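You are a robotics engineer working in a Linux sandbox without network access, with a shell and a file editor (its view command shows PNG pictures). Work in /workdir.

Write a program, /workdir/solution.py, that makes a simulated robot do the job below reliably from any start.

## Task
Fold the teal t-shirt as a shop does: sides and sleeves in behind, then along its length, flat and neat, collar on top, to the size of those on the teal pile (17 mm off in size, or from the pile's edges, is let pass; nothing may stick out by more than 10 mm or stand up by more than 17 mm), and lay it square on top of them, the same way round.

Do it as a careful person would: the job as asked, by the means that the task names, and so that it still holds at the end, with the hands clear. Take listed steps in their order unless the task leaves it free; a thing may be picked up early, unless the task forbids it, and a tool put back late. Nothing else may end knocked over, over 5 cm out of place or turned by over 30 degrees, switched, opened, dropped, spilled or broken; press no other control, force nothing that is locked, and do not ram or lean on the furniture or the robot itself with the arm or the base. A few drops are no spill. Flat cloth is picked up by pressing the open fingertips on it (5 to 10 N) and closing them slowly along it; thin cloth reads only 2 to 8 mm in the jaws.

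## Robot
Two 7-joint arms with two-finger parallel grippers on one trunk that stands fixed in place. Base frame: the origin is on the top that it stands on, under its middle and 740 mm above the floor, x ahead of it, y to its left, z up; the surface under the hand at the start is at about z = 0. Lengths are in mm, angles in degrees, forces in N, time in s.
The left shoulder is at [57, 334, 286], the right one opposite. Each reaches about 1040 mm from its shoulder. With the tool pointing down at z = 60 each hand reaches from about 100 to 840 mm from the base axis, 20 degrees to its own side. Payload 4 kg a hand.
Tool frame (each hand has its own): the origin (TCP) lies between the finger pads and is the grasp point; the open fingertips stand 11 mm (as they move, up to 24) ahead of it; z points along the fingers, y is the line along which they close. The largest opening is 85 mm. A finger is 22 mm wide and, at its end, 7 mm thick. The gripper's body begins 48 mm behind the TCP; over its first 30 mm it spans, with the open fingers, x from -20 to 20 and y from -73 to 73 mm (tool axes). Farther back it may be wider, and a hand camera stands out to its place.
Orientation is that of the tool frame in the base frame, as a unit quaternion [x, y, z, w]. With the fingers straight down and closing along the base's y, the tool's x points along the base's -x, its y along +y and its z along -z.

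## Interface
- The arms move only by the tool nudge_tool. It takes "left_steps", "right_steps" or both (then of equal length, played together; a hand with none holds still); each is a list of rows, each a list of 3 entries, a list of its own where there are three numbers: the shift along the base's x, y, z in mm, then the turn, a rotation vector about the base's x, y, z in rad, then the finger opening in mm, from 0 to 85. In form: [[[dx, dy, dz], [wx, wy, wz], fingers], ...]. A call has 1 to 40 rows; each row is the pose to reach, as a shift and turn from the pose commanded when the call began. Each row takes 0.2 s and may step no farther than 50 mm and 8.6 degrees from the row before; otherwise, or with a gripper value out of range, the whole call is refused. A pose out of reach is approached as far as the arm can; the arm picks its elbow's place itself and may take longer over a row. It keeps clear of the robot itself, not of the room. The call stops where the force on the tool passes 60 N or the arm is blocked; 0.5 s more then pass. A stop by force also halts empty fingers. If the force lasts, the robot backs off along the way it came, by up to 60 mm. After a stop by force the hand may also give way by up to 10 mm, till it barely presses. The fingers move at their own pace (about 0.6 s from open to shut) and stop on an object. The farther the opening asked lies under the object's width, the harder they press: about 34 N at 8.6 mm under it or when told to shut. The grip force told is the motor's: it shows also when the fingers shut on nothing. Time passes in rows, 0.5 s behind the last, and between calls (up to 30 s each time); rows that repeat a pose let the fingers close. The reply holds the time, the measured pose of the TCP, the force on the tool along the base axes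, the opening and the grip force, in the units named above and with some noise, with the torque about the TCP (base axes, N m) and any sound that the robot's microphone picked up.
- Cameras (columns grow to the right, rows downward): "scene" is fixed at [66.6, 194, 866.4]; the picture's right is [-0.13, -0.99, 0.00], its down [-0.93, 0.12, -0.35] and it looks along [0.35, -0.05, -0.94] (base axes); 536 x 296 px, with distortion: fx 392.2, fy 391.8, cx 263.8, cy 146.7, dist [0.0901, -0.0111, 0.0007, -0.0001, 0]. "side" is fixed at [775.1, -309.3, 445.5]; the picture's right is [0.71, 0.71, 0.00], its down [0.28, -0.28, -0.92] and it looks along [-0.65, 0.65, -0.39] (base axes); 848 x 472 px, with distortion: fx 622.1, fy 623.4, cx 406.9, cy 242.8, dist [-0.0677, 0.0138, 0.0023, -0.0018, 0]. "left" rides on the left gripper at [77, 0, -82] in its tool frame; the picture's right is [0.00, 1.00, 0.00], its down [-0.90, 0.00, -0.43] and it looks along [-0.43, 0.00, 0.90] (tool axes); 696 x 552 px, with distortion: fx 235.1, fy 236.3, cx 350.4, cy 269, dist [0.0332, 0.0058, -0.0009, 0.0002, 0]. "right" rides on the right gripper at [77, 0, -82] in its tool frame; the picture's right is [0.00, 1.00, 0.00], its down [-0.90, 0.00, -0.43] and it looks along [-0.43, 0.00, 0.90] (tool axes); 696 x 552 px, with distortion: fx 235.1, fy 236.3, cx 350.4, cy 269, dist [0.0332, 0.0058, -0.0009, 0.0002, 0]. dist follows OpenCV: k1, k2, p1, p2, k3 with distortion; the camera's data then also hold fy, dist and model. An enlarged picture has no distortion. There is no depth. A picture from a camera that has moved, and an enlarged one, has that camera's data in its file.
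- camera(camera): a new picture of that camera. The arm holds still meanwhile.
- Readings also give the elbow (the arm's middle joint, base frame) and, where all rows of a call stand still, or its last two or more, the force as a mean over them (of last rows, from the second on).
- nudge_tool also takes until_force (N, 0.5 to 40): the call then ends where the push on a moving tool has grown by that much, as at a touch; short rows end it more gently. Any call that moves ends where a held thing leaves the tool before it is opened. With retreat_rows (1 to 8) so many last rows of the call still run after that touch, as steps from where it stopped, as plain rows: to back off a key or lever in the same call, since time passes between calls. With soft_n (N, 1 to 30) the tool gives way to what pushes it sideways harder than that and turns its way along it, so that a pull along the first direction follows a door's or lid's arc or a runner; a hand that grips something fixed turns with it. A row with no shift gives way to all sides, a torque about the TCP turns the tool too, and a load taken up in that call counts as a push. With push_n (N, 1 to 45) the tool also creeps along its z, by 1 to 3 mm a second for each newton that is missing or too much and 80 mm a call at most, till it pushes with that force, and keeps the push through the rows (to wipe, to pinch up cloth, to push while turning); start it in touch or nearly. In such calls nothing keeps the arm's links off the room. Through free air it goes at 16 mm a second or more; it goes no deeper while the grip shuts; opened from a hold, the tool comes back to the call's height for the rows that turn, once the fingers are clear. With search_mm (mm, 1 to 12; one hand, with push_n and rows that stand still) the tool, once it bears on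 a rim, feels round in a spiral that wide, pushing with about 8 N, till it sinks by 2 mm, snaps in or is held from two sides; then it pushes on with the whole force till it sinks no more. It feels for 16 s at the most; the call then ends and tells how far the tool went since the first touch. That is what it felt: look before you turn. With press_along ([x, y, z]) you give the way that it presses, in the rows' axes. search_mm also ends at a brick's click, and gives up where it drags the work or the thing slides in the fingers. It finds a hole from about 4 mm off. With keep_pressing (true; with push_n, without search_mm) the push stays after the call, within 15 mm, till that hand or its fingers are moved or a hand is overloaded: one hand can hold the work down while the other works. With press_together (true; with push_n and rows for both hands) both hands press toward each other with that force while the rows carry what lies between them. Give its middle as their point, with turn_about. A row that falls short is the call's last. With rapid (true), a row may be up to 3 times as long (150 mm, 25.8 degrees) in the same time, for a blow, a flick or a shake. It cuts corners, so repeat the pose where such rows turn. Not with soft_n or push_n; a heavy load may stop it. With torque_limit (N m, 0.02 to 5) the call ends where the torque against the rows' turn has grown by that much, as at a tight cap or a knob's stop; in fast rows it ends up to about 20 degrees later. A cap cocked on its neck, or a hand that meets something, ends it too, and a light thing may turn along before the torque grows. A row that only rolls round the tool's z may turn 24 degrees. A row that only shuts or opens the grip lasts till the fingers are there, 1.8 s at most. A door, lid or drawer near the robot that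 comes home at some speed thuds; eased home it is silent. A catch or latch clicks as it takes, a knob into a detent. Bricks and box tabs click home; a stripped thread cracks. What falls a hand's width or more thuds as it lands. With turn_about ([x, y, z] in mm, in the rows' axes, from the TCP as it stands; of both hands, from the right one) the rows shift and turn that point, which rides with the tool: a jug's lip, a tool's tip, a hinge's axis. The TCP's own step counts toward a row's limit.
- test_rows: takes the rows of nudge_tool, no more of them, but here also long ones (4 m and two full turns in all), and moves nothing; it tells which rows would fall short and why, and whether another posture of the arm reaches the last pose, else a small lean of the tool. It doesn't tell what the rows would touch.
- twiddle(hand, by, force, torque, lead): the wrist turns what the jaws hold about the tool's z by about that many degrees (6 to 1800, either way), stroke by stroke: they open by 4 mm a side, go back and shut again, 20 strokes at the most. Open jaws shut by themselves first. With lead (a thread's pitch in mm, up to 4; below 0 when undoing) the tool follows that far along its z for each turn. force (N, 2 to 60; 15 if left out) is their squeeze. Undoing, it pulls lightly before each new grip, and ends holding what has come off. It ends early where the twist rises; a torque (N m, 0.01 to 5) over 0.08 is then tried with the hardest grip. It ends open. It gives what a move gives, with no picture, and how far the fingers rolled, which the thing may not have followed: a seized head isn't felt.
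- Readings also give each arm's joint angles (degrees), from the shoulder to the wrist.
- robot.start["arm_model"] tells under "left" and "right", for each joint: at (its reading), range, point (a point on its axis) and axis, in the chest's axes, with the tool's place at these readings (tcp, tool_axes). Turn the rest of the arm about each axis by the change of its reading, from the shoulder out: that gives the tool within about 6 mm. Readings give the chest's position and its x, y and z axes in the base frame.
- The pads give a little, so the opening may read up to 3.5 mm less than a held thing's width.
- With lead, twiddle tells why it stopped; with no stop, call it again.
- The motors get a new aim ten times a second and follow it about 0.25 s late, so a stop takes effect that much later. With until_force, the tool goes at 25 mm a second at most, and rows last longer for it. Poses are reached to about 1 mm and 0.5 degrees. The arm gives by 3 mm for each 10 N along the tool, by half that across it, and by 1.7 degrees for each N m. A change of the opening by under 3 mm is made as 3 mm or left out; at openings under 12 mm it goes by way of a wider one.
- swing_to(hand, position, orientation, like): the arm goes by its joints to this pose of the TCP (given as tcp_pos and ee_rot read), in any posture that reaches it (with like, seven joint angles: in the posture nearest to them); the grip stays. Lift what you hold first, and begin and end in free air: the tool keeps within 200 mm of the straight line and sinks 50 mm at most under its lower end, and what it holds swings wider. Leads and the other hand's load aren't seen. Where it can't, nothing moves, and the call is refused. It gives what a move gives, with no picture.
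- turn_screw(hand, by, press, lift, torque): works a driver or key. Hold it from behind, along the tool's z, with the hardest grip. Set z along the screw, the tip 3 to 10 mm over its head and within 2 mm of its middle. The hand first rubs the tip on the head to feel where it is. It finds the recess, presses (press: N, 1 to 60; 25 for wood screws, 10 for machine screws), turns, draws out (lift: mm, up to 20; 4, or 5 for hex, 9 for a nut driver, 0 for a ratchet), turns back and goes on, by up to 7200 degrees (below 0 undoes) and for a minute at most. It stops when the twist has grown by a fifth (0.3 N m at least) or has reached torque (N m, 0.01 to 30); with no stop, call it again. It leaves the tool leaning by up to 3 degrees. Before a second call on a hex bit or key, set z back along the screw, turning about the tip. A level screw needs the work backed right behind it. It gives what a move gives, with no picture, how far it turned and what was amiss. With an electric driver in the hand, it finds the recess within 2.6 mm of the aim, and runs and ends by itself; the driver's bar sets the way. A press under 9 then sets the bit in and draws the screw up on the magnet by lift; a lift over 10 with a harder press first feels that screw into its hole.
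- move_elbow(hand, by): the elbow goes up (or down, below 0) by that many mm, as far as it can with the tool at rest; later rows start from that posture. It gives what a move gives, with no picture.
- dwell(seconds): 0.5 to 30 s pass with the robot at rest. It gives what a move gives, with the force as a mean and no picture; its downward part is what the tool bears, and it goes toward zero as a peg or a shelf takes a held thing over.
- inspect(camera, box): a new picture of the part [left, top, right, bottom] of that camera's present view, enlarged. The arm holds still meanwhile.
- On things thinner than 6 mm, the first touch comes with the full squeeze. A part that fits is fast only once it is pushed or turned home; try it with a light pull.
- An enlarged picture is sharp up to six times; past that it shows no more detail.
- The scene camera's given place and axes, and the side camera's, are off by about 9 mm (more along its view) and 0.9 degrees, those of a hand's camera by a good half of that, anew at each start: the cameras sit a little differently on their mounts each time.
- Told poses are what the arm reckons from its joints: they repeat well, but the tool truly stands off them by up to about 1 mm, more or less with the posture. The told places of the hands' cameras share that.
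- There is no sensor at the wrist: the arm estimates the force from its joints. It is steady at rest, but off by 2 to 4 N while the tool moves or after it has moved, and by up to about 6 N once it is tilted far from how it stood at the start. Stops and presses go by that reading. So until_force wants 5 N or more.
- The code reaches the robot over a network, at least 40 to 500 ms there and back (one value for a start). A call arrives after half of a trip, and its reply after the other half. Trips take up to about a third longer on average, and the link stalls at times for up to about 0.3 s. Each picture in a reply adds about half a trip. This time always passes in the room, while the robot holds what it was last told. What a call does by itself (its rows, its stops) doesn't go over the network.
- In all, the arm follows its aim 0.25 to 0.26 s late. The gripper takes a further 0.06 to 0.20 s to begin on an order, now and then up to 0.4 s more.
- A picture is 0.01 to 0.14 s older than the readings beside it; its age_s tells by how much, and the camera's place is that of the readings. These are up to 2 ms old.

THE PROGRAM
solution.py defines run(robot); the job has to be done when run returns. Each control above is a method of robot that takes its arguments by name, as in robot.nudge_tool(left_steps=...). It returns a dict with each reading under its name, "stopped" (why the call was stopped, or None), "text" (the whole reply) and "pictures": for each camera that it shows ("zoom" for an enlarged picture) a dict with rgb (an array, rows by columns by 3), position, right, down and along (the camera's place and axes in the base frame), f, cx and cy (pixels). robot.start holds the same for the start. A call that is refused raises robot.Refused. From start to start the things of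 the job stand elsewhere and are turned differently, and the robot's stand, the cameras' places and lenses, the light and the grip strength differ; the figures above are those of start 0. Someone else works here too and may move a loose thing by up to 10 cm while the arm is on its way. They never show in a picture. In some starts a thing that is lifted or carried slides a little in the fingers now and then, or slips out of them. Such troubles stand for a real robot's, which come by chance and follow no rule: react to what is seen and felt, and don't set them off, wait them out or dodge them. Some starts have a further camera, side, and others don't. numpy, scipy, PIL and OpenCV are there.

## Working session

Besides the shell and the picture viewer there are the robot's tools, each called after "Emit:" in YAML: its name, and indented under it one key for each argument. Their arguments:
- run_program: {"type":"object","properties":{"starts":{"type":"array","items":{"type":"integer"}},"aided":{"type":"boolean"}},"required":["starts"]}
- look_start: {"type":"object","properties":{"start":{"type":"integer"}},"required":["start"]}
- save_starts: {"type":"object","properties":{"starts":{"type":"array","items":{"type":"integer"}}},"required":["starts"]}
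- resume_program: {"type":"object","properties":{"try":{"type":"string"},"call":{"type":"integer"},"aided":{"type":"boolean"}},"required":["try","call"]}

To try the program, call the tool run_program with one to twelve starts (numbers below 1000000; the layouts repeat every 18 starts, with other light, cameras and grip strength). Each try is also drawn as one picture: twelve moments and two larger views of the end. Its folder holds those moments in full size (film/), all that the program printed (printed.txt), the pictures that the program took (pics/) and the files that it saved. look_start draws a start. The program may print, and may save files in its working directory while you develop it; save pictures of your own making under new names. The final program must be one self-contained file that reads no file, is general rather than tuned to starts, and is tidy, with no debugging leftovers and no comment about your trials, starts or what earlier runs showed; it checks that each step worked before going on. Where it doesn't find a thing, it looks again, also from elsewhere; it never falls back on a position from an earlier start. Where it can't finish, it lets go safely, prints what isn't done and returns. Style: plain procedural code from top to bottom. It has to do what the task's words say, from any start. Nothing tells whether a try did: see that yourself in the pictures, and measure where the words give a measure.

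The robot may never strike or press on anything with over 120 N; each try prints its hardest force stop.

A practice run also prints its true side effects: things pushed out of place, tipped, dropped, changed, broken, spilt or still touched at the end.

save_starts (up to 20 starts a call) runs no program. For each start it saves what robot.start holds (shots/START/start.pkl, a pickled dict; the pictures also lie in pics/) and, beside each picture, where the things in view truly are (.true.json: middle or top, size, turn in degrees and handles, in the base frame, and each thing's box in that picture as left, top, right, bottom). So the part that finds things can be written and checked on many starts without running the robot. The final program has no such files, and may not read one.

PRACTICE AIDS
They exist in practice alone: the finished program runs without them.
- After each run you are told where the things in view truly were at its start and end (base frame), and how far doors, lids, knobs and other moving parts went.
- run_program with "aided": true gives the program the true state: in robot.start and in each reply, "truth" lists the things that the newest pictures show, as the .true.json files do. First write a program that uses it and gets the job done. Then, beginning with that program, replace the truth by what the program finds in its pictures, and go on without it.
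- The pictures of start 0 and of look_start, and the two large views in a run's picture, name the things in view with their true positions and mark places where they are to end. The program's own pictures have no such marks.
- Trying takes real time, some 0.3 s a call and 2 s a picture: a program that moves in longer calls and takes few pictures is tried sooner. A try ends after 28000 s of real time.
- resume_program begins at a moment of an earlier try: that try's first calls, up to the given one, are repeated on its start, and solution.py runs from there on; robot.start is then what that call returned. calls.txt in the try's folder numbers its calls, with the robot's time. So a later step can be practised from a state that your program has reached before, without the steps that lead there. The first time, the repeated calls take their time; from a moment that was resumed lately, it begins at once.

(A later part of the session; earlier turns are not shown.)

View /tmp/b.png

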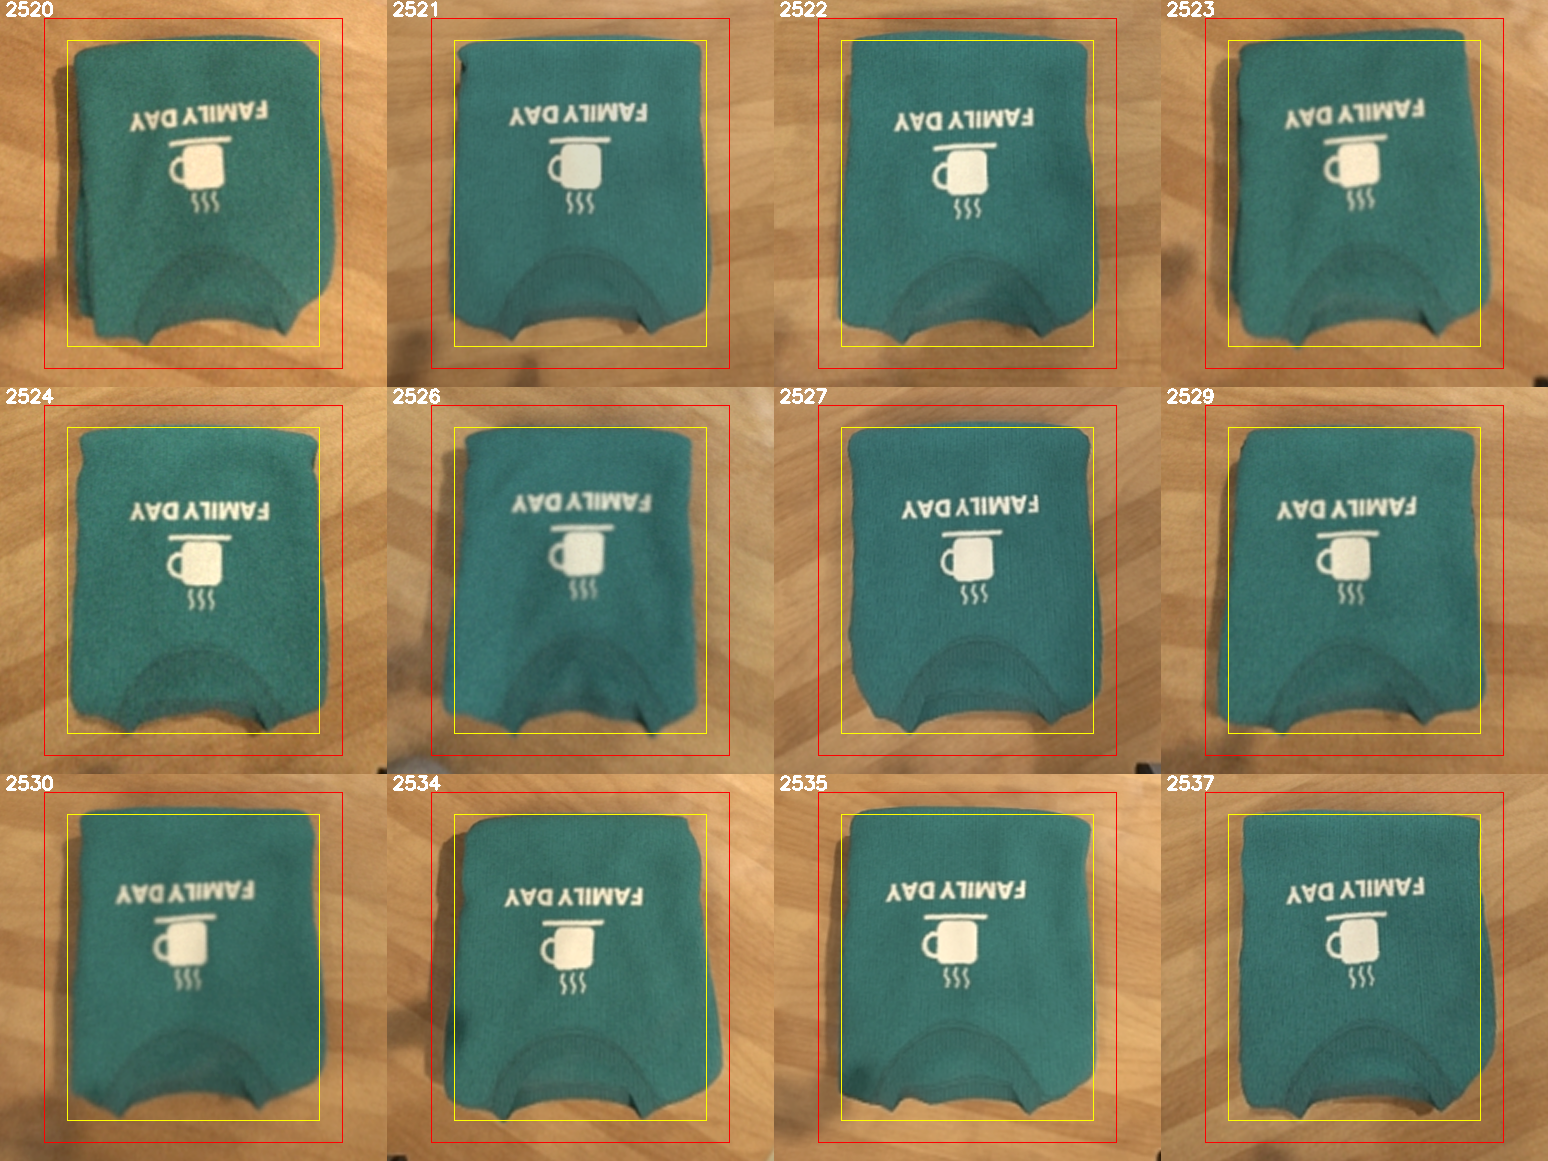

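```bash
cd /workdir; wc dev/main.py; cat dev/main.py | sed -n 1,420p
```

```text
  677  4440 34715 dev/main.py
"""Fold the teal t-shirt as a shop does and lay it on the teal pile.

The shirt lies face up, so every fold goes underneath: both hands pinch the fold line and lift it
until the part beyond hangs free, then lay the line down again so that this part trails in under
the rest. The last fold is laid down on the pile. Lengths are in mm, angles in degrees.
"""
import cv2
import numpy as np
from scipy.optimize import least_squares
from scipy.spatial import cKDTree
from scipy.spatial.transform import Rotation as Rot

HANDS = ('left', 'right')
SIGN = {'left': 1, 'right': -1}
UP = np.array([0., 0., 1.])
FINGERTIPS = 24.                 # from the TCP to the shut fingertips
AREA = (40, 700, -680, 560)      # the part of the table that is searched: x from, to, y from, to
CLOTH_Z = 3.                     # height of a flat shirt's edge
FOLD_Z = 6.                      # height of a folded edge
NEAREST_X = 145.                 # a collar nearer than this would bring the right arm close to the trunk

SIDE_OPENING = 44.               # wide enough to catch the shirt's front and back
LENGTH_OPENING = 62.             # wide enough to catch the folded sides too
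SIDE_ALLOWANCE = 5.              # cloth that the bend of a side fold takes up
LENGTH_ALLOWANCE = 2.            # the same for the fold along the length
SPREADING = 25.                  # the strip's ends grow this much wider as it is patted and laid down
TAPER = 2.                       # a side is folded this much farther in at the hem, so that the hem stays hidden
PINCH_INSET = 30.                # of the pinches for the last fold, from the strip's edges
PINCH_LEAN = {'left': 30., 'right': 14.}
TUCK = 16.                       # extra outward lean that keeps the hanging sides folded in


# ---------------------------------------------------------------- seeing

def heading(angle):
    return np.array([np.cos(np.radians(angle)), np.sin(np.radians(angle)), 0.])


def bearing(direction):
    return np.degrees(np.arctan2(direction[1], direction[0]))


def disc(radius):
    return cv2.getStructuringElement(cv2.MORPH_ELLIPSE, (2 * radius + 1, 2 * radius + 1))


def camera_pose(picture, mount):
    """Place and axes of a picture's camera, corrected by its mount's shift and turn."""
    axes = np.column_stack([picture['right'], picture['down'], picture['along']])
    turn = Rot.from_rotvec(np.radians(mount[3:])).as_matrix()
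    return np.array(picture['position']) + axes @ mount[:3], axes @ turn


def top_view(picture, mount, z):
    """The picture as a map of the plane at height z, a pixel a millimetre, with x along its rows."""
    place, axes = camera_pose(picture, mount)
    xs, ys = np.meshgrid(np.arange(*AREA[:2]), np.arange(*AREA[2:]), indexing='ij')
    rays = ((np.dstack([xs, ys, np.full(xs.shape, z)]) - place) @ axes).astype(np.float32)
    x, y = (rays[..., i] / np.maximum(rays[..., 2], 1) for i in (0, 1))
    k1, k2, p1, p2, k3 = picture.get('dist', [0] * 5)
    r2 = np.minimum(x * x + y * y, 5)
    radial = 1 + r2 * (k1 + r2 * (k2 + r2 * k3))
    bent_x = x * radial + 2 * p1 * x * y + p2 * (r2 + 2 * x * x)
    bent_y = y * radial + p1 * (r2 + 2 * y * y) + 2 * p2 * x * y
    columns = (picture['f'] * bent_x + picture['cx']).astype(np.float32)
    rows = (picture.get('fy', picture['f']) * bent_y + picture['cy']).astype(np.float32)
    rgb = cv2.GaussianBlur(np.asarray(picture['rgb'], np.float32), (0, 0), 0.7)
    return cv2.remap(rgb, columns, rows, cv2.INTER_LINEAR)


def teal_things(picture, mount, z):
    """The teal things in a picture, largest first, with their prints and what shows of their outlines."""
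    red, green, blue = cv2.split(top_view(picture, mount, z))
    tint = ((green + blue) / 2 - red) / (red + green + blue + 30)
    teal = ((tint > 0.06) & (blue < 1.5 * green) & (green < 1.6 * blue)).astype(np.uint8)
    cloth = cv2.dilate(cv2.morphologyEx(teal, cv2.MORPH_OPEN, disc(2)), disc(3)) & (tint > -0.035)
    cv2.drawContours(cloth, cv2.findContours(cloth, cv2.RETR_EXTERNAL, cv2.CHAIN_APPROX_NONE)[0], -1, 1, -1)
    count, cores = cv2.connectedComponents(cv2.erode(cloth, disc(22)))
    away = [cv2.distanceTransform((cores != i).astype(np.uint8), cv2.DIST_L2, 5) for i in range(1, count)]
    origin = np.array([AREA[0], AREA[2], z], float)
    things = []
    for distance in away:
        body = cloth & (distance <= np.min(away, axis=0)) & (distance < 120)
        contour = max(cv2.findContours(body, cv2.RETR_EXTERNAL, cv2.CHAIN_APPROX_NONE)[0], key=cv2.contourArea)
        if cv2.contourArea(contour) < 6000:
            continue
        edge = contour[:, 0, ::-1].astype(float)
        along = np.roll(edge, -6, 0) - np.roll(edge, 6, 0)
        normal = along[:, ::-1] * [1, -1] / (np.linalg.norm(along, axis=1, keepdims=True) + 1e-9)
        beside = np.clip(np.rint(edge + 4 * normal).astype(int), 0, np.array(tint.shape) - 1)
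        on_table = (tint[beside[:, 0], beside[:, 1]] < -0.06).astype(np.uint8)
        seen = cv2.erode(on_table[:, None], np.ones((7, 1), np.uint8))[:, 0] > 0
        bright = green > 1.2 * np.median(green[body > 0])
        white = np.argwhere(cv2.erode(body, disc(8)) & (tint < 0.03) & bright)
        things.append({
            'area': cv2.contourArea(contour),
            'seen': seen.mean(),
            'middle': origin + np.append(np.argwhere(body).mean(0), 0),
            'outline': origin + np.pad(edge + 0.5 * normal, ((0, 0), (0, 1))),
            'edge': origin + np.pad(edge + 0.5 * normal, ((0, 0), (0, 1)))[seen],
            'normal': np.pad(normal, ((0, 0), (0, 1)))[seen],
            'print': origin + np.append(white.mean(0), 0) if len(white) > 300 else None})
    return sorted(things, key=lambda thing: -thing['area'])


def nearest(things, place, within):
    """The thing whose middle is nearest to a place, or None."""
    distances = [np.linalg.norm((thing['middle'] - place)[:2]) for thing in things]
    return things[int(np.argmin(distances))] if things and min(distances) < within else None


def calibrate(views):
    """The hand cameras' mount errors that make all views agree on the flat shirt's outline.

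    A view is (hand, picture, the shirt as seen without correction). Also gives the share of the
    last view's outline that still disagrees with the first."""
    rays, normals = [], []
    for _, picture, shirt in views:
        place, axes = camera_pose(picture, np.zeros(6))
        rays.append((shirt['edge'][::4] - place) @ axes)
        normals.append(shirt['normal'][::4])

    def outlines(errors):
        found = []
        for (hand, picture, _), ray in zip(views, rays):
            place, axes = camera_pose(picture, errors[:6] if hand == 'left' else errors[6:])
            way = ray @ axes.T
            found.append(place + way * (CLOTH_Z - place[2]) / way[:, 2:])
        return found

    def misfits(errors, pairs):
        points = outlines(errors)
        gaps = [((points[i][a] - points[j][b]) * normals[j][b]).sum(1) for i, j, a, b in pairs]
        return np.concatenate(gaps + [errors / np.tile([1, 1, 1, 0.1, 0.1, 0.1], 2)])

    errors = np.zeros(12)
    for reach in (25, 15, 8, 5):
        points, pairs = outlines(errors), []
        for j in range(len(views)):
            for i in range(j):
                distance, b = cKDTree(points[j]).query(points[i])
                a = np.flatnonzero((distance < reach) & ((normals[i] * normals[j][b]).sum(1) > 0.9))
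                pairs.append((i, j, a, b[a]))
        errors = least_squares(misfits, errors, args=(pairs,), loss='soft_l1', max_nfev=15).x
    points = outlines(errors)
    misfit = np.mean(cKDTree(points[0]).query(points[-1])[0] > 6)
    return {'left': errors[:6], 'right': errors[6:]}, misfit


def line_through(x, y):
    """Slope and offset of a line through most of the points."""
    line = np.array([0., np.median(y)])
    for limit in (20, 8, 4):
        keep = np.abs(y - np.polyval(line, x)) < limit
        if keep.sum() > 10:
            line = np.polyfit(x[keep], y[keep], 1)
    return line


def measure(thing, ahead, span):
    """A garment's own frame, from its straight end and from its sides over `span` of its length.

    `ahead` points roughly from the collar to that end. The outline is given as `back` from the end
    and `across` to the left of the middle line. Gives None if too little of the edges shows."""
    if len(thing['edge']) < 200:
        return None
    square = np.degrees(np.angle(((thing['normal'] @ [1, 1j, 0]) ** 4).sum())) / 4
    angle = square + 90 * np.round((bearing(ahead) - square) / 90)
    for _ in range(4):
        ahead, side = heading(angle), heading(angle + 90)
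        along, across = (thing['edge'] - thing['middle']) @ ahead, (thing['edge'] - thing['middle']) @ side
        back = along.max() - along
        beside = (back > 15) & (back < span * back.max())
        end = (thing['normal'] @ ahead > 0.8) & (back < 45)
        flanks = [beside & (thing['normal'] @ side * sign > 0.8) for sign in (1, -1)]
        if min(part.sum() for part in flanks + [end]) < 30:
            return None
        left, right = (line_through(along[flank], across[flank]) for flank in flanks)
        slope, far = line_through(across[end], along[end])
        angle += np.degrees(0.35 * (left[0] + right[0]) - 0.3 * slope)
    middle = (np.polyval(left, far) + np.polyval(right, far)) / 2
    origin = (thing['middle'] + far * ahead + middle * side) * [1, 1, 0]
    back, across = (origin - thing['outline']) @ ahead, (thing['outline'] - origin) @ side
    return dict(thing, end=origin, ahead=ahead, side=side, back=back, across=across, length=back.max())


def edges_at(shape, start, stop):
    """Where the left and the right edge run, between two distances back from the end."""
    bands = [(shape['back'] >= back) & (shape['back'] < back + 5) for back in np.arange(start, stop, 5)]
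    spans = [(shape['across'][band].max(), shape['across'][band].min()) for band in bands if band.any()]
    return np.mean(spans, axis=0) if spans else np.zeros(2)


def ends_at(shape, across):
    """How far back the straight end and the collar end lie, at some distance from the middle line."""
    band = np.argsort(np.abs(shape['across'] - across))[:30]
    return shape['back'][band].min(), shape['back'][band].max()


def place_on(shape, back, across):
    return shape['end'] - back * shape['ahead'] + across * shape['side']


def moved_onto(shape, edges):
    """A measured thing, shifted and turned so that it fits the edges that are seen now."""
    tree, own = cKDTree(edges[:, :2]), (shape['edge'] - shape['middle'])[::12]

    def misfits(angle, shifts):
        points = Rot.from_euler('z', angle, degrees=True).apply(own) + shape['middle'] + shifts[:, None]
        return np.minimum(tree.query(points[..., :2], distance_upper_bound=10)[0], 10).mean(1)

    shifts = np.array([(x, y, 0) for x in range(-112, 113, 4) for y in range(-112, 113, 4)])
    unmoved = misfits(0, np.zeros((1, 3)))[0]
    if unmoved < 5.5:
        return shape
    fits = {angle: misfits(angle, shifts) for angle in range(-30, 31, 3)}
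    angle = min(fits, key=lambda angle: fits[angle].min())
    if fits[angle].min() > min(6, unmoved - 1.5):
        return shape
    turn, middle = Rot.from_euler('z', angle, degrees=True), shape['middle'] + shifts[fits[angle].argmin()]
    points = {key: middle + turn.apply(shape[key] - shape['middle']) for key in ('end', 'edge', 'middle')}
    return dict(shape, ahead=turn.apply(shape['ahead']), side=turn.apply(shape['side']), **points)


# ---------------------------------------------------------------- moving

def tool(yaw, lean=np.zeros(3)):
    """The tool pointing down; its wrist leans toward `lean`, by as many degrees as that is long."""
    down = Rot.from_euler('z', yaw, degrees=True) * Rot.from_quat([0, 1, 0, 0])
    return Rot.from_rotvec(np.radians(np.cross(UP, lean))) * down


def tip_pose(state, hand):
    turn = Rot.from_quat(state['reading'][hand + '_ee_rot'])
    return np.array(state['reading'][hand + '_tcp_pos']) + FINGERTIPS * turn.apply(UP), turn


def rows_through(state, poses, step):
    """Rows that pass through poses; each pose gives (fingertips, turn, opening) for some hands."""
    hands = list(poses[0])
    start = {hand: tip_pose(state, hand) for hand in hands}
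    at = {hand: (np.zeros(3), start[hand][1]) for hand in hands}
    rows = {hand: [] for hand in hands}
    for pose in poses:
        goal = {}
        for hand, (tip, turn, _) in pose.items():
            goal[hand] = (tip - FINGERTIPS * turn.apply(UP) - state['reading'][hand + '_tcp_pos'], turn)
        turns = {hand: (goal[hand][1] * at[hand][1].inv()).as_rotvec() for hand in hands}
        count = int(max(max(np.linalg.norm(goal[hand][0] - at[hand][0]) / step,
                            np.degrees(np.linalg.norm(turns[hand])) / 8) for hand in hands)) + 1
        for hand in hands:
            for part in np.arange(1, count + 1) / count:
                shift = at[hand][0] + part * (goal[hand][0] - at[hand][0])
                turn = Rot.from_rotvec(part * turns[hand]) * at[hand][1] * start[hand][1].inv()
                rows[hand].append([shift.tolist(), turn.as_rotvec().tolist(), float(pose[hand][2])])
        at = goal
    return {hand + '_steps': rows[hand] for hand in hands}


def move(robot, state, poses, step=45., **options):
    """Pass through poses; tells whether the hands arrived."""
    rows = rows_through(state, poses, step)
    if len(next(iter(rows.values()))) > 40:
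        half = len(poses) // 2
        return all(move(robot, state, part, step, **options) for part in (poses[:half], poses[half:]))
    state['reading'] = robot.nudge_tool(**rows, **options)
    short = max(np.linalg.norm(tip_pose(state, hand)[0] - pose[0]) for hand, pose in poses[-1].items())
    return not state['reading']['stopped'] and short < 15


def must_move(robot, state, poses, step=45.):
    """As move, but tries once more for the last pose, and gives up if that fails too."""
    if not move(robot, state, poses, step) and not move(robot, state, poses[-1:], step):
        raise RuntimeError('the hands could not get where they had to go')


def in_place(state, opening, rise=0.):
    """The pose that both hands stand in, with another opening and perhaps higher up."""
    return {hand: (tip_pose(state, hand)[0] + rise * UP, tip_pose(state, hand)[1], opening) for hand in HANDS}


def thinnest_grip(state):
    return min(state['reading'][hand + '_finger_gap'] for hand in HANDS)


def down_at(x, y, z, yaw=180.):
    return np.array([x, y, z], float), tool(yaw), 85.


def photograph(robot, hand):
    return robot.camera(camera=hand)['pictures'][hand]


def face_the_table(robot, state):
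    """Turn both hands so that their cameras stand ahead of them, with room in the wrists both ways."""
    goals = {'right': ([400, -330, 350], [10, 15, 0, 100, 0, 70, -80]),
             'left': ([400, 100, 390], [0, 25, -10, 90, 5, 70, -20])}
    for hand, (position, posture) in goals.items():
        try:
            state['reading'] = robot.swing_to(hand=hand, position=position,
                                              orientation=tool(180).as_quat().tolist(), like=posture)
        except robot.Refused:
            must_move(robot, state, [{hand: down_at(*position, yaw=90)}, {hand: down_at(*position)}])


# ---------------------------------------------------------------- finding the shirt and the pile

def survey(robot, state):
    """Look at the open shirt from several sides with both hands and calibrate their cameras by it."""
    for y in (100, 170, 40):
        must_move(robot, state, [{'left': down_at(380, y, 380), 'right': down_at(400, -330, 330)}])
        picture = photograph(robot, 'left')
        things = teal_things(picture, np.zeros(6), CLOTH_Z)
        if not things or things[0]['area'] < 100000 or things[0]['seen'] < 0.8:
            continue
        views, middle = [('left', picture, things[0])], things[0]['middle']
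        y = float(np.clip(middle[1], 20, 160))
        stations = [({'left': down_at(370, y - 30, 370, 90), 'right': down_at(370, -380, 280, 90)}, HANDS),
                    ({'left': down_at(480, y + 110, 250, 135), 'right': down_at(450, -250, 220, 135)}, HANDS),
                    ({'left': down_at(450, 350, 300), 'right': down_at(400, y - 90, 340)}, ['right'])]
        for pose, hands in stations:
            must_move(robot, state, [pose])
            for hand in hands:
                picture = photograph(robot, hand)
                shirt = nearest(teal_things(picture, np.zeros(6), CLOTH_Z), middle, 220)
                if shirt and len(shirt['edge']) > 200:
                    views.append((hand, picture, shirt))
        if len(views) >= 5:
            state['mounts'], misfit = calibrate(views)
            state['shirt_place'] = middle
            if misfit < 0.25:
                return
    raise RuntimeError('the open shirt was not seen clearly')


def find_pile(robot, state):
    """Measure the pile's top shirt: its frame and size, and its height from two views of its print."""
    mount, place = state['mounts']['right'], state.get('pile_place', np.array([350., -350., 0.]))
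    for shift in (0, -60, 60, 0):
        sights = []
        for aside in (140, 0):
            x, y = np.clip(place[:2] + (shift - 10, aside), (220, -520), (520, -100))
            must_move(robot, state, [{'left': down_at(430, 200, 330), 'right': down_at(x, y, 290)}])
            picture = photograph(robot, 'right')
            things = [thing for thing in teal_things(picture, mount, 25.)
                      if thing['print'] is not None and 20000 < thing['area'] < 65000 and thing['seen'] > 0.7]
            thing = nearest(things, place, 250)
            if thing:
                sights.append((camera_pose(picture, mount)[0], thing['print']))
                place = thing['middle']
        if len(sights) < 2:
            continue
        (a, to_a), (b, to_b) = sights
        reach = np.linalg.lstsq(np.column_stack([to_a - a, b - to_b]), b - a, rcond=None)[0]
        top = (a + reach[0] * (to_a - a))[2]
        if np.linalg.norm(a + reach[0] * (to_a - a) - b - reach[1] * (to_b - b)) > 5:
            continue
        thing = nearest(teal_things(picture, mount, top - 10), place, 60)
        if not thing or thing['print'] is None or not 10 < top < 120:
            continue
        pile = measure(thing, thing['print'] - thing['middle'], 0.8)
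        if pile:
            state['pile_place'] = place
            return dict(pile, top=top, width=np.ptp(edges_at(pile, 0.6 * pile['length'], 0.85 * pile['length'])))
    raise RuntimeError('the teal pile was not found')


def find_shirt(robot, state, z, span):
    """Measure the shirt from above, as it lies now."""
    for shift in ((0, 0), (-30, 50), (30, -50)):
        x, y = np.clip(state['shirt_place'][:2] + shift + (15, 0), (330, -40), (430, 220))
        must_move(robot, state, [{'left': down_at(x, y, 385), 'right': down_at(340, -330, 260)}])
        things = teal_things(photograph(robot, 'left'), state['mounts']['left'], z)
        thing = nearest([thing for thing in things if thing['area'] > 55000], state['shirt_place'], 250)
        if not thing:
            continue
        state['shirt_place'] = thing['middle']
        if thing['seen'] > 0.85 and thing['print'] is not None:
            shirt = measure(thing, thing['middle'] - thing['print'], span)
            if shirt:
                return shirt
    raise RuntimeError('the shirt was not found lying face up')


def still_there(robot, state, shirt):
    """Whether the edges that the hands see close by are where the shirt was measured."""
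    gaps = []
    for hand in HANDS:
        picture = photograph(robot, hand)
        for thing in teal_things(picture, state['mounts'][hand], shirt['middle'][2]):
            close = np.linalg.norm((thing['edge'] - tip_pose(state, hand)[0])[:, :2], axis=1) < 130
            gaps.extend(cKDTree(shirt['outline']).query(thing['edge'][close])[0])
    return len(gaps) > 60 and np.mean(np.array(gaps) > 10) < 0.35


# ---------------------------------------------------------------- folding

def pinch(robot, state, grip, opening, enough):
    """Press the open fingertips on the cloth and shut them; tells whether enough plies were caught.

    grip(height, opening) gives both hands' pose over the places to pinch."""
    for width in (opening, opening + 10):
        touch = 2 - 3 * (width / 52) ** 2 - 2 * (width < 50)
        move(robot, state, [grip(12, width)])
        move(robot, state, [grip(touch, width)], 7.)
        rows = [[[0, 0, 0], [0, 0, 0], gap] for gap in (width, width / 2, 0)]
        state['reading'] = robot.nudge_tool(left_steps=rows, right_steps=rows, push_n=8.5, press_along=[0, 0, -1])
        if thinnest_grip(state) >= (enough if width == opening else 2.8):
            return True
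        move(robot, state, [in_place(state, width)])
        move(robot, state, [in_place(state, width, 20)])
    return False


def pat(robot, state, spots, turn, low):
    """Press the shut fingertips down to the height `low` on each hand's spots, one after the other."""
    def over(i, rise):
        return {hand: (places[i] + (low + rise) * UP, turn, 0.) for hand, places in spots.items()}

    count = len(next(iter(spots.values())))
```

```bash
cd /workdir; sed -n 420,680p dev/main.py; cat dev/wrap.py dev/var.py dev/hang.py
```

```text
    count = len(next(iter(spots.values())))
    must_move(robot, state, [over(0, 100), over(0, 40)])
    for i in range(0, count, 3):
        poses = [over(spot, rise) for spot in range(i, min(i + 3, count)) for rise in (40, 12, 5, 0, 0, 0, 40)]
        if not move(robot, state, poses, 49.):
            must_move(robot, state, [{hand: in_place(state, 0, 40)[hand] for hand in spots}])
    must_move(robot, state, [over(-1, 100)])


def draw_forward(robot, state, shirt):
    """Press on both corners of the hem and slide the shirt away from the trunk."""
    way = np.array([NEAREST_X + 10 - shirt['outline'][:, 0].min(), 0, 0])
    corners = dict(zip(HANDS, edges_at(shirt, 15, 60) + [-22, 22]))

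    def over(z, shift):
        return {hand: (place_on(shirt, 24, corners[hand]) + shift + z * UP, tool(180), 0.) for hand in HANDS}

    must_move(robot, state, [over(190, 0 * way), over(14, 0 * way)])
    move(robot, state, [over(0, 0 * way)], 7.)
    move(robot, state, [over(0, way)], 8., push_n=7., press_along=[0, 0, -1])
    must_move(robot, state, [in_place(state, 0, 40), in_place(state, 0, 130)])
    state['shirt_place'] = state['shirt_place'] + way


def side_pinches(shirt, whole, half, sign):
    """The two places on a side's fold line that are pinched, at the hem and at the shoulder."""
    lines = np.array([half - TAPER, half + TAPER]) * sign
    if sign > 0:
        hem_edges = edges_at(shirt, 15, 70)
        shoulder_edges = edges_at(shirt, whole['length'] - 120, whole['length'] - 50)
        lines = np.array([hem_edges[1], shoulder_edges[1]]) + 2 * lines - SIDE_ALLOWANCE
        lines[0] = min(lines[0], hem_edges[0] - (whole['half'] - half + TAPER) + 5)
    return {'left': place_on(shirt, ends_at(shirt, lines[0])[0] + 20, lines[0]),
            'right': place_on(shirt, ends_at(shirt, lines[1])[1] - 22, lines[1])}


def fold_side(robot, state, shirt, whole, half, sign):
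    """Fold one side and its sleeve in behind; sign is 1 for the robot's left and -1 for its right."""
    places = side_pinches(shirt, whole, half, sign)
    ahead, out = shirt['ahead'], sign * shirt['side']
    turn = tool(180 + bearing(ahead))

    def grip(z, opening=0., outward=0., taut=0.):
        return {hand: (places[hand] + z * UP + outward * out + SIGN[hand] * taut * ahead, turn, opening)
                for hand in HANDS}

    must_move(robot, state, [grip(190, SIDE_OPENING), grip(35, SIDE_OPENING)])
    if not still_there(robot, state, shirt) or not pinch(robot, state, grip, SIDE_OPENING, 2.8):
        must_move(robot, state, [grip(150, SIDE_OPENING)])
        return False

    ridge = SIDE_OPENING / 2 - 3
    flap = whole['span'] - half
    arc = [(-0.44, 0.74), (-1.06, 1.14), (-1.01, 0.97), (-0.79, 0.82), (-0.62, 0.53), (-0.27, 0.36)]
    # The first fold also draws the shirt to where the right hand reaches its other shoulder well.
    drag = np.clip(min(places['right'][1] + 60, places['left'][1] + 100), 25, 110) if sign < 0 else 25.
    move(robot, state, [grip(15)])
    for offset in (0, 60):
        drag = max(drag, offset + 25)
        poses = [grip(high * flap - ridge, 0, wide * flap + offset, 6) for wide, high in arc]
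        poses += [grip(26, 0, offset + 10 - ridge, 6), grip(18, 0, drag - 8 - ridge, 6), grip(8, 0, drag - ridge, 6)]
        if move(robot, state, poses, 36.):
            break
    else:
        raise RuntimeError('the hands could not carry the side over')
    held = thinnest_grip(state) > 1
    move(robot, state, [in_place(state, SIDE_OPENING, 2)] * 2 + [in_place(state, SIDE_OPENING, 45)], 20.)
    must_move(robot, state, [in_place(state, SIDE_OPENING, 100)])
    state['shirt_place'] = state['shirt_place'] + (drag - 30) * out
    return held


def sticks_out(shirt, half, sign):
    """Whether cloth lies well beyond a side's fold line, judged from the print in the chest's middle."""
    middle = (shirt['print'] - shirt['end']) @ shirt['side']
    return (sign * (shirt['across'] - middle)).max() > half + 32


def fold_sides(robot, state, pile):
    """Fold both sides in, to the pile's width; gives the strip that is left."""
    shirt = find_shirt(robot, state, CLOTH_Z, 0.5)
    for _ in range(2):
        if shirt['outline'][:, 0].min() < NEAREST_X - 15:
            draw_forward(robot, state, shirt)
            shirt = find_shirt(robot, state, CLOTH_Z, 0.5)
    whole = {'length': shirt['length'], 'half': np.ptp(edges_at(shirt, 20, 150)) / 2,
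             'span': np.ptp(shirt['across']) / 2}
    half = (pile['width'] - SPREADING) / 2 + SIDE_ALLOWANCE
    for sign, name in ((-1, 'right'), (1, 'left')):
        for _ in range(4):
            fold_side(robot, state, shirt, whole, half, sign)
            shirt = find_shirt(robot, state, FOLD_Z, 0.5 if sign < 0 else 0.85)
            if not sticks_out(shirt, half, sign):
                break
        else:
            raise RuntimeError(f'the {name} side and sleeve could not be folded in')
    return shirt


def crease_sides(robot, state, strip):
    """Pat both side folds flat, first beside the edge and then on it, so that they stay shut as the strip hangs."""
    turn = tool(180 + bearing(strip['ahead']))
    for first, inset in ((14, 13), (8, 4)):
        backs = np.linspace(first, strip['length'] - 34, 18)
        for edge, inward in ((1, inset), (0, -inset)):
            spots = [place_on(strip, back, edges_at(strip, back - 15, back + 15)[edge] + inward) for back in backs]
            pat(robot, state, {'left': spots[:9], 'right': spots[9:]}, turn, 1.5)


def hanging(middle, ahead, z, spread, opening=0., tuck=0., tilts=(0., 0.)):
    """Both hands on the fold across the shirt, wrists leaning apart and tilted toward `ahead`."""
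    side, pose = np.cross(UP, ahead), {}
    for hand, tilt in zip(HANDS, tilts):
        lean = PINCH_LEAN[hand] + tuck
        turn = Rot.from_rotvec(np.radians(tilt) * side) * tool(bearing(side), SIGN[hand] * lean * side)
        tip = middle + SIGN[hand] * (spread - 0.28 * tuck) * side + (z + 11 * np.sin(np.radians(lean))) * UP
        pose[hand] = (tip, turn, opening)
    return pose


def way_to_pile(robot, state, start, pile, drop, spread):
    """Poses that carry the hanging shirt to the pile, and those that lay it down, within reach."""
    ridge = LENGTH_OPENING / 2 - 4
    ways = []
    for back, low, tilts in ((20, -18, (25, 35)), (8, -10, (25, 40)), (8, -10, (15, 35)), (8, -10, (35, 45)),
                             (-5, 5, (25, 40)), (-5, 5, (10, 30)), (-15, 15, (30, 45))):
        tilts, top = np.array(tilts), pile['top'] + 5

        def over(back, z, share, tuck=TUCK):
            return hanging(place_on(pile, back + 1, -2), pile['ahead'], top + z, spread, 0, tuck,
                           share * tilts + (1 - share) * np.array([0, 20]))

        carry = [over(pile['length'] + back, drop + 45, 1), over(pile['length'] + back, drop + low - 15, 1)]
        lay = [over(0.77 * pile['length'], 0.76 * drop, 0.8), over(0.4 * pile['length'], 0.43 * drop, 0.4),
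               over(ridge, 18, 0, 0)]
        text = robot.test_rows(**rows_through_few(state, [start] + carry + lay))['text']
        if 'fall short' not in text:
            return carry, lay
        ways.append((carry, lay))
    return ways[-1]


def rows_through_few(state, poses):
    """One long row for each pose, for a test of reach."""
    rows = {hand + '_steps': [] for hand in HANDS}
    for pose in poses:
        for hand, (tip, turn, opening) in pose.items():
            shift = tip - FINGERTIPS * turn.apply(UP) - state['reading'][hand + '_tcp_pos']
            twist = (turn * tip_pose(state, hand)[1].inv()).as_rotvec()
            rows[hand + '_steps'].append([shift.tolist(), twist.tolist(), float(opening)])
    return rows


def fold_onto_pile(robot, state, strip, pile):
    """Fold the strip along its length and lay it on the pile; tells whether it was picked up."""
    line = strip['length'] - pile['length'] - LENGTH_ALLOWANCE
    left, right = edges_at(strip, line - 40, line + 40)
    middle, ahead = place_on(strip, line, (left + right) / 2), strip['ahead']
    spread = (left - right) / 2 - PINCH_INSET
    drop = strip['length'] - line - (LENGTH_OPENING / 2 - 4)

    def grip(z, opening):
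        return hanging(middle, ahead, z, spread, opening)

    must_move(robot, state, [hanging(middle, ahead, 220, 130, LENGTH_OPENING), grip(60, LENGTH_OPENING)])
    lifted = hanging(middle, ahead, pile['top'] + drop + 30, spread + 2, 0, TUCK)
    carry, lay = way_to_pile(robot, state, lifted, pile, drop, spread + 2)
    if not still_there(robot, state, strip) or not pinch(robot, state, grip, LENGTH_OPENING, 5.5):
        must_move(robot, state, [hanging(middle, ahead, 220, 130, LENGTH_OPENING)])
        return False

    move(robot, state, [grip(20, 0), hanging(middle, ahead, 130, spread + 2, 0, TUCK), lifted], 36.)
    if thinnest_grip(state) < 1:
        raise RuntimeError('the shirt slipped from the fingers as it was lifted')
    move(robot, state, carry[:1], 40.)
    things = teal_things(photograph(robot, 'left'), state['mounts']['left'], pile['top'] - 8)
    now = moved_onto(pile, np.vstack([thing['edge'] for thing in things])) if things else pile
    if now is not pile:
        pile.update(now)
        carry, lay = way_to_pile(robot, state, carry[0], pile, drop, spread + 2)
        move(robot, state, carry[:1], 40.)
    move(robot, state, carry[1:], 40.)
    if thinnest_grip(state) < 1:
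        raise RuntimeError('the shirt slipped from the fingers on the way to the pile')
    must_move(robot, state, lay, 36.)
    loose = in_place(state, 44, 4)
    clear = {hand: (tip + 36 * UP + 10 * pile['ahead'], turn, 44) for hand, (tip, turn, _) in loose.items()}
    move(robot, state, [loose, loose, clear], 20.)
    must_move(robot, state, [hanging(place_on(pile, 40, 0), pile['ahead'], pile['top'] + 165, 110, 44)])
    return True


def over_pile(pile):
    """The right hand's pose for a look at the pile from above."""
    x, y, _ = place_on(pile, pile['length'] / 2 - 5, 0)
    return {'right': down_at(x, y, pile['top'] + 230, 180 + bearing(pile['ahead']))}


def flatten(robot, state, pile):
    """Pat the folded shirt flat; each pat draws it a little, so they go to its two sides by turns."""
    move(robot, state, [dict(over_pile(pile), left=down_at(430, 100, 300, 90))])
    edge, backs = pile['width'] / 2 - 18, np.linspace(16, pile['length'] - 40, 7)
    spots = [(back, (-1) ** i * across) for i, back in enumerate(backs[::-1]) for across in (edge, -edge)]
    spots += [(16, share * edge) for share in (-0.6, -0.2, 0.2, 0.6)]
    spots += [(back, (-1) ** i * across) for i, back in enumerate(backs[2:6]) for across in (28, -28)]
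    turn = tool(180 + bearing(pile['ahead']), 12 * heading(0))
    pat(robot, state, {'right': [place_on(pile, *spot) for spot in spots]}, turn, pile['top'] + 18)


def check_result(robot, state, pile):
    """Look at the folded shirt from above; gives what is amiss with it."""
    must_move(robot, state, [over_pile(pile)])
    things = teal_things(photograph(robot, 'right'), state['mounts']['right'], pile['top'] + 18)
    packet = nearest(things, pile['middle'], 120)
    if not packet or packet['print'] is None:
        return ['the shirt does not show face up on the pile']
    back, across = (pile['end'] - packet['outline']) @ pile['ahead'], (packet['outline'] - pile['end']) @ pile['side']
    beyond = {'folded': -back.min(), 'collar': back.max() - pile['length'],
              'left': across.max() - pile['width'] / 2, 'right': -across.min() - pile['width'] / 2}
    beyond_size = {'length': beyond['folded'] + beyond['collar'], 'width': beyond['left'] + beyond['right']}
    return ([f"its {name} edge is {value:+.0f} mm from the pile's" for name, value in beyond.items() if abs(value) > 17]
            + [f"its {name} is {value:+.0f} mm off the pile's" for name, value in beyond_size.items() if abs(value) > 17])


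def let_go(robot, state):
    """Set down whatever the hands hold and take them clear of it."""
    try:
        if min(tip_pose(state, hand)[0][2] for hand in HANDS) > 80 and thinnest_grip(state) < 15:
            move(robot, state, [in_place(state, 0, 80 - min(tip_pose(state, hand)[0][2] for hand in HANDS))], 30.)
        move(robot, state, [in_place(state, 60)] * 2)
        move(robot, state, [in_place(state, 60, max(0, 200 - min(tip_pose(state, hand)[0][2] for hand in HANDS)))])
    except robot.Refused as refusal:
        print('The hands could not be taken clear:', refusal)


def run(robot):
    state = {'reading': robot.start}
    try:
        face_the_table(robot, state)
        survey(robot, state)
        pile = find_pile(robot, state)
        crease_sides(robot, state, fold_sides(robot, state, pile))
        for _ in range(3):
            pile = find_pile(robot, state)
            if fold_onto_pile(robot, state, find_shirt(robot, state, FOLD_Z, 0.85), pile):
                break
        else:
            raise RuntimeError('the shirt could not be picked up for the fold along its length')
        flatten(robot, state, pile)
        faults = check_result(robot, state, pile)
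    except (RuntimeError, robot.Refused) as trouble:
        print('Not done: the shirt is not folded onto the pile, because', trouble)
        let_go(robot, state)
        return
    if faults:
        print('Not done as asked: the shirt lies on the pile, but', '; '.join(faults))
    else:
        print('The shirt is folded and lies square on the pile.')


# ======== development wrapper
import time as _time
_STARTS = [[371,119],[301,131],[339,79],[387,34],[322,59],[324,143],[320,54],[352,103],[342,27],[299,94],[301,80],[370,96],[355,99],[361,96],[344,73],[386,96],[381,65],[322,71]]
def _log(*a):
    with open('log.txt', 'a') as f: print(*a, file=f)
class _Proxy:
    def __init__(s, robot): s.r = robot; s.start = robot.start; s.Refused = robot.Refused; s.truth = {}; s.n = 0; s.t0 = _time.time()
    def __getattr__(s, name):
        def call(**kw):
            r = getattr(s.r, name)(**kw); s.n += 1
            for t in r.get('truth', []):
                if t['name'] == 'teal t-shirt': s.truth['shirt'] = t
                elif t['name'].startswith('folded') and t['centre'][2] > 20: s.truth['pile'] = t
            extra = [l for l in r['text'].split('\n') if not l.startswith(('left_', 'right_', 'chest', 'clock', 'left joints', 'right joints'))]
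            if name == 'test_rows': _log(s.n, 'TEST', extra); return r
            if name == 'camera': _log(s.n, 'camera', kw); return r
            _log(s.n, name[:5], 't=%.1f' % r['clock'], *['| %s %.0f,%.0f,%.1f Fz%.1f gap %.1f/%.0f' % (h[0], *r[h + '_tcp_pos'], r[h + '_ft_force'][2], r[h + '_finger_gap'], r[h + '_gripper_force']) for h in HANDS], 'STOP ' + str(r['stopped']) if r['stopped'] else '', 'TEXT ' + str(extra) if extra else '')
            return r
        return call
def _trace(name, show):
    f = globals()[name]
    def g(*a, **k):
        out = f(*a, **k); _log('##', name, show(out, *a)); return out
    globals()[name] = g
def _r(v): return np.round(np.array(v, float), 1).tolist()
def _rel(P, o, u):
    P = np.array(P, float); return np.round(np.c_[(P - o) @ u, (P - o) @ np.cross(UP, u), P[:, 2]]).astype(int).tolist()
def _shirt(o, robot, *a):
    T = robot.truth.get('shirt')
    return _r([*o['end'][:2], bearing(o['ahead']), o['length'], o['seen']]), 'widths', _r([np.ptp(edges_at(o, b, b + 40)) for b in (10, 190, 360)]), 'print', _r((o['print'] - o['end']) @ o['side']), (_rel(T['own_corners'] + [T['neck']], o['end'], o['ahead']), T['top_z']) if T else ''
def _pile(o, robot, *a):
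    T = robot.truth.get('pile'); e = ''
    if T: e = _rel([o['end']], np.array(T['centre']), heading(T['yaw'] - 90)), _r(bearing(o['ahead']) - T['yaw'] + 90)
    return _r([*o['end'][:2], bearing(o['ahead']), o['length'], o['width'], o['top'], o['seen']]), e
def _end(o, robot, state, pile):
    import pickle; pickle.dump((state['mounts'], pile), open('state.pkl', 'wb'))
    T = robot.truth.get('shirt'); P = robot.truth.get('pile')
    if not T or not P: return o
    c, u = np.array(P['centre']) * [1, 1, 0], heading(P['yaw'] - 90)
    return o, 'END', _rel(T['own_corners'] + [T['neck']], c, u), _rel(T['corners'], c, u), T['top_z'], round(_time.time() - robot.t0)
_trace('calibrate', lambda o, v: (len(v), _r(o[0]['left']), _r(o[0]['right']), round(o[1], 2)))
_trace('find_shirt', _shirt); _trace('find_pile', _pile); _trace('check_result', _end)
_trace('still_there', lambda o, *a: o); _trace('fold_side', lambda o, *a: o)
_trace('pinch', lambda o, robot, state, *a: (o, [state['reading'][h + '_finger_gap'] for h in HANDS]))
_run = run
def run(robot):
    T = [t for t in robot.start.get('truth', []) if t['name'] == 'teal t-shirt']
    if T:
        k = int(np.argmin([np.hypot(T[0]['centre'][0] - a, T[0]['centre'][1] - b) for a, b in _STARTS]))
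        globals().update(_VARIANTS.get(k, {})); _log('layout', k, _VARIANTS.get(k, {}))
    _run(_Proxy(robot))
def _top(robot, tag):
    T = robot.truth.get('shirt')
    if T: _log('## TOP', tag, T['top_z'], T['centre'])
def _stereo(robot, state, pile, tag):
    for a in (-75, 75, 0):
        p = place_on(pile, pile['length'] / 2 + 15, a)
        move(robot, state, [{'right': down_at(p[0], p[1], pile['top'] + 150, 180 + bearing(pile['ahead']))}])
        photograph(robot, 'right')
    _top(robot, tag)
_pat = pat
def pat(robot, state, spots, turn, low):
    if len(spots) == 1: photograph(robot, 'right'); _top(robot, 'pre')
    _pat(robot, state, spots, turn, low)
_cr = check_result
def check_result(robot, state, pile):
    _stereo(robot, state, pile, 'after')
    return _cr(robot, state, pile)
_trace('moved_onto', lambda o, shape, e: o is shape)
_B = dict(TUCK=13.); _C = dict(TUCK=9.)
_VARIANTS = {}
_mv = move
def move(robot, state, poses, *a, **k):
    ok = _mv(robot, state, poses, *a, **k)
    l, r = (tip_pose(state, h)[0] for h in HANDS)
    if robot.truth and 3 < thinnest_grip(state) < 12 and np.linalg.norm(l - r) < 170:
        robot.camera(camera='scene'); T = robot.truth['shirt']; v = (l - r) * [1, 1, 0]; v /= np.linalg.norm(v); u = np.cross(v, UP); o = (l + r) / 2
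        q = np.array(T['own_corners'] + [T['neck']]) - o
        _log('## HANG z%.0f dz%.1f d%.1f' % (o[2], l[2] - r[2], np.linalg.norm(l - r)), np.round(np.c_[q @ u, q @ v, q[:, 2]]).astype(int).tolist())
    return ok
```

```bash
cd /workdir; cat dev/extent.py; cat dev/final_view.py; ls runs | tail -30; ls runs/021_start2534; cat runs/021_start2534/printed.txt | tail -30
```

```text
# extents of the packet in the true pile frame, from the last right picture (visible pile: +-110.5 x +-90.5; listed box +-114.5 x +-94.5)
import os,sys,glob,json,pickle; sys.path.insert(0,'dev')
from vis import load
from main import *
for run in sys.argv[1:]:
    R=[]
    for d in sorted(glob.glob('runs/%s_start*'%run)):
        s=d.split('start')[1]
        T=[t for f in glob.glob('shots/%d/pics/*.true.json'%(int(s)%18)) for t in json.load(open(f))['things']]
        pile=max([t for t in T if t['name'].startswith('folded')],key=lambda t:t['centre'][2])
        u=heading(pile['yaw']-90); v=np.cross(UP,u); c=np.array(pile['centre'])*[1,1,0]
        if not os.path.exists(d+'/state.pkl'): continue
        m=pickle.load(open(d+'/state.pkl','rb'))[0]['right']; p=load(sorted(glob.glob(d+'/pics/*_right.png'))[-1])
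        o={z:nearest(teal_things(p,m,z),c,150)['outline']-c for z in (44,54)}
        a,b=o[54]@u,o[54]@v; a2,b2=o[44]@u,o[44]@v
        w=lambda x:np.ptp(b[abs(a-x)<4]); mid=lambda x:(b[abs(a-x)<4].max()+b[abs(a-x)<4].min())/2
        neck=a2[(abs(b2-mid(-70))<6)].min()
        r=[a.max(),a2.min(),neck,b.max(),b.min(),a.max()-a2.min(),np.ptp(b),w(85),w(10),w(-70),mid(85),mid(-70)]
        R.append(r)
        if os.environ.get('ALL',1)!='0': print('%6s'%s,*['%5.0f'%x for x in r])
    print(' '*6,*['%5s'%x for x in 'fold tips neck left right L W wF wM wS cF cS'.split()])
    print('%6s'%run,*['%5.0f'%x for x in np.mean(R,0)]); print('    sd',*['%5.1f'%x for x in np.std(R,0)])
import os,sys,glob,json,pickle; sys.path.insert(0,'dev')
from vis import *
from main import camera_pose
out=sys.argv[1]; run=sys.argv[2]; ims=[]; res=.75; g=np.arange(145,-145,-res); U,V=np.meshgrid(g,g,indexing='ij')
for d in sorted(glob.glob('runs/%s_start*'%run)):
    s=d.split('start')[1]
    if len(sys.argv)>3 and s not in sys.argv[3:]: continue
    T=[t for f in glob.glob('shots/%d/pics/*.true.json'%(int(s)%18)) for t in json.load(open(f))['things']]
    pile=max([t for t in T if t['name'].startswith('folded')],key=lambda t:t['centre'][2])
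    b=np.radians(pile['yaw']-90); u=np.array([np.cos(b),np.sin(b),0]); v=np.array([-np.sin(b),np.cos(b),0]); c=np.array(pile['centre'])*[1,1,0]
    p=load(sorted(glob.glob(d+'/pics/*_right.png'))[int(os.environ.get('IDX',-1))])
    if os.path.exists(d+'/state.pkl'):
        pl,ax=camera_pose(p,pickle.load(open(d+'/state.pkl','rb'))[0]['right']); p['position']=pl; p['right'],p['down'],p['along']=ax.T
    uv=project(p,c+U[...,None]*u+V[...,None]*v+[0,0,53]).astype(np.float32); im=cv2.remap(p['rgb'],uv[...,0],uv[...,1],cv2.INTER_CUBIC)[:,:,::-1]
    im=np.clip(im*(110/np.median(im[150:230,100:140,1])),0,255).astype(np.uint8).copy()
    px=lambda a,b:(int((145-b)/res),int((145-a)/res))
    cv2.rectangle(im,px(114.5,94.5),px(-114.5,-94.5),(0,255,255),1); cv2.rectangle(im,px(131.5,111.5),px(-131.5,-111.5),(0,0,255),1)
    cv2.putText(im,s,(5,15),0,.6,(255,255,255),2); ims.append(im)
while len(ims)%4: ims.append(np.zeros_like(ims[0]))
cv2.imwrite(out,np.vstack([np.hstack(ims[i:i+4]) for i in range(0,len(ims),4)]))
019_start1811
019_start1812
019_start1813
019_start1814
019_start1815
019_start1816
020_start2163
020_start2164
020_start2166
020_start2167
020_start2168
020_start2174
020_start2177
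020_start2181
020_start2182
020_start2184
020_start2185
020_start2192
021_start2520
021_start2521
021_start2522
021_start2523
021_start2524
021_start2526
021_start2527
021_start2529
021_start2530
021_start2534
021_start2535
021_start2537
calls.txt
film
film.png
log.txt
pics
printed.txt
solution.py
state.pkl
Not done as asked: the shirt lies on the pile, but its width is +23 mm off the pile's
```

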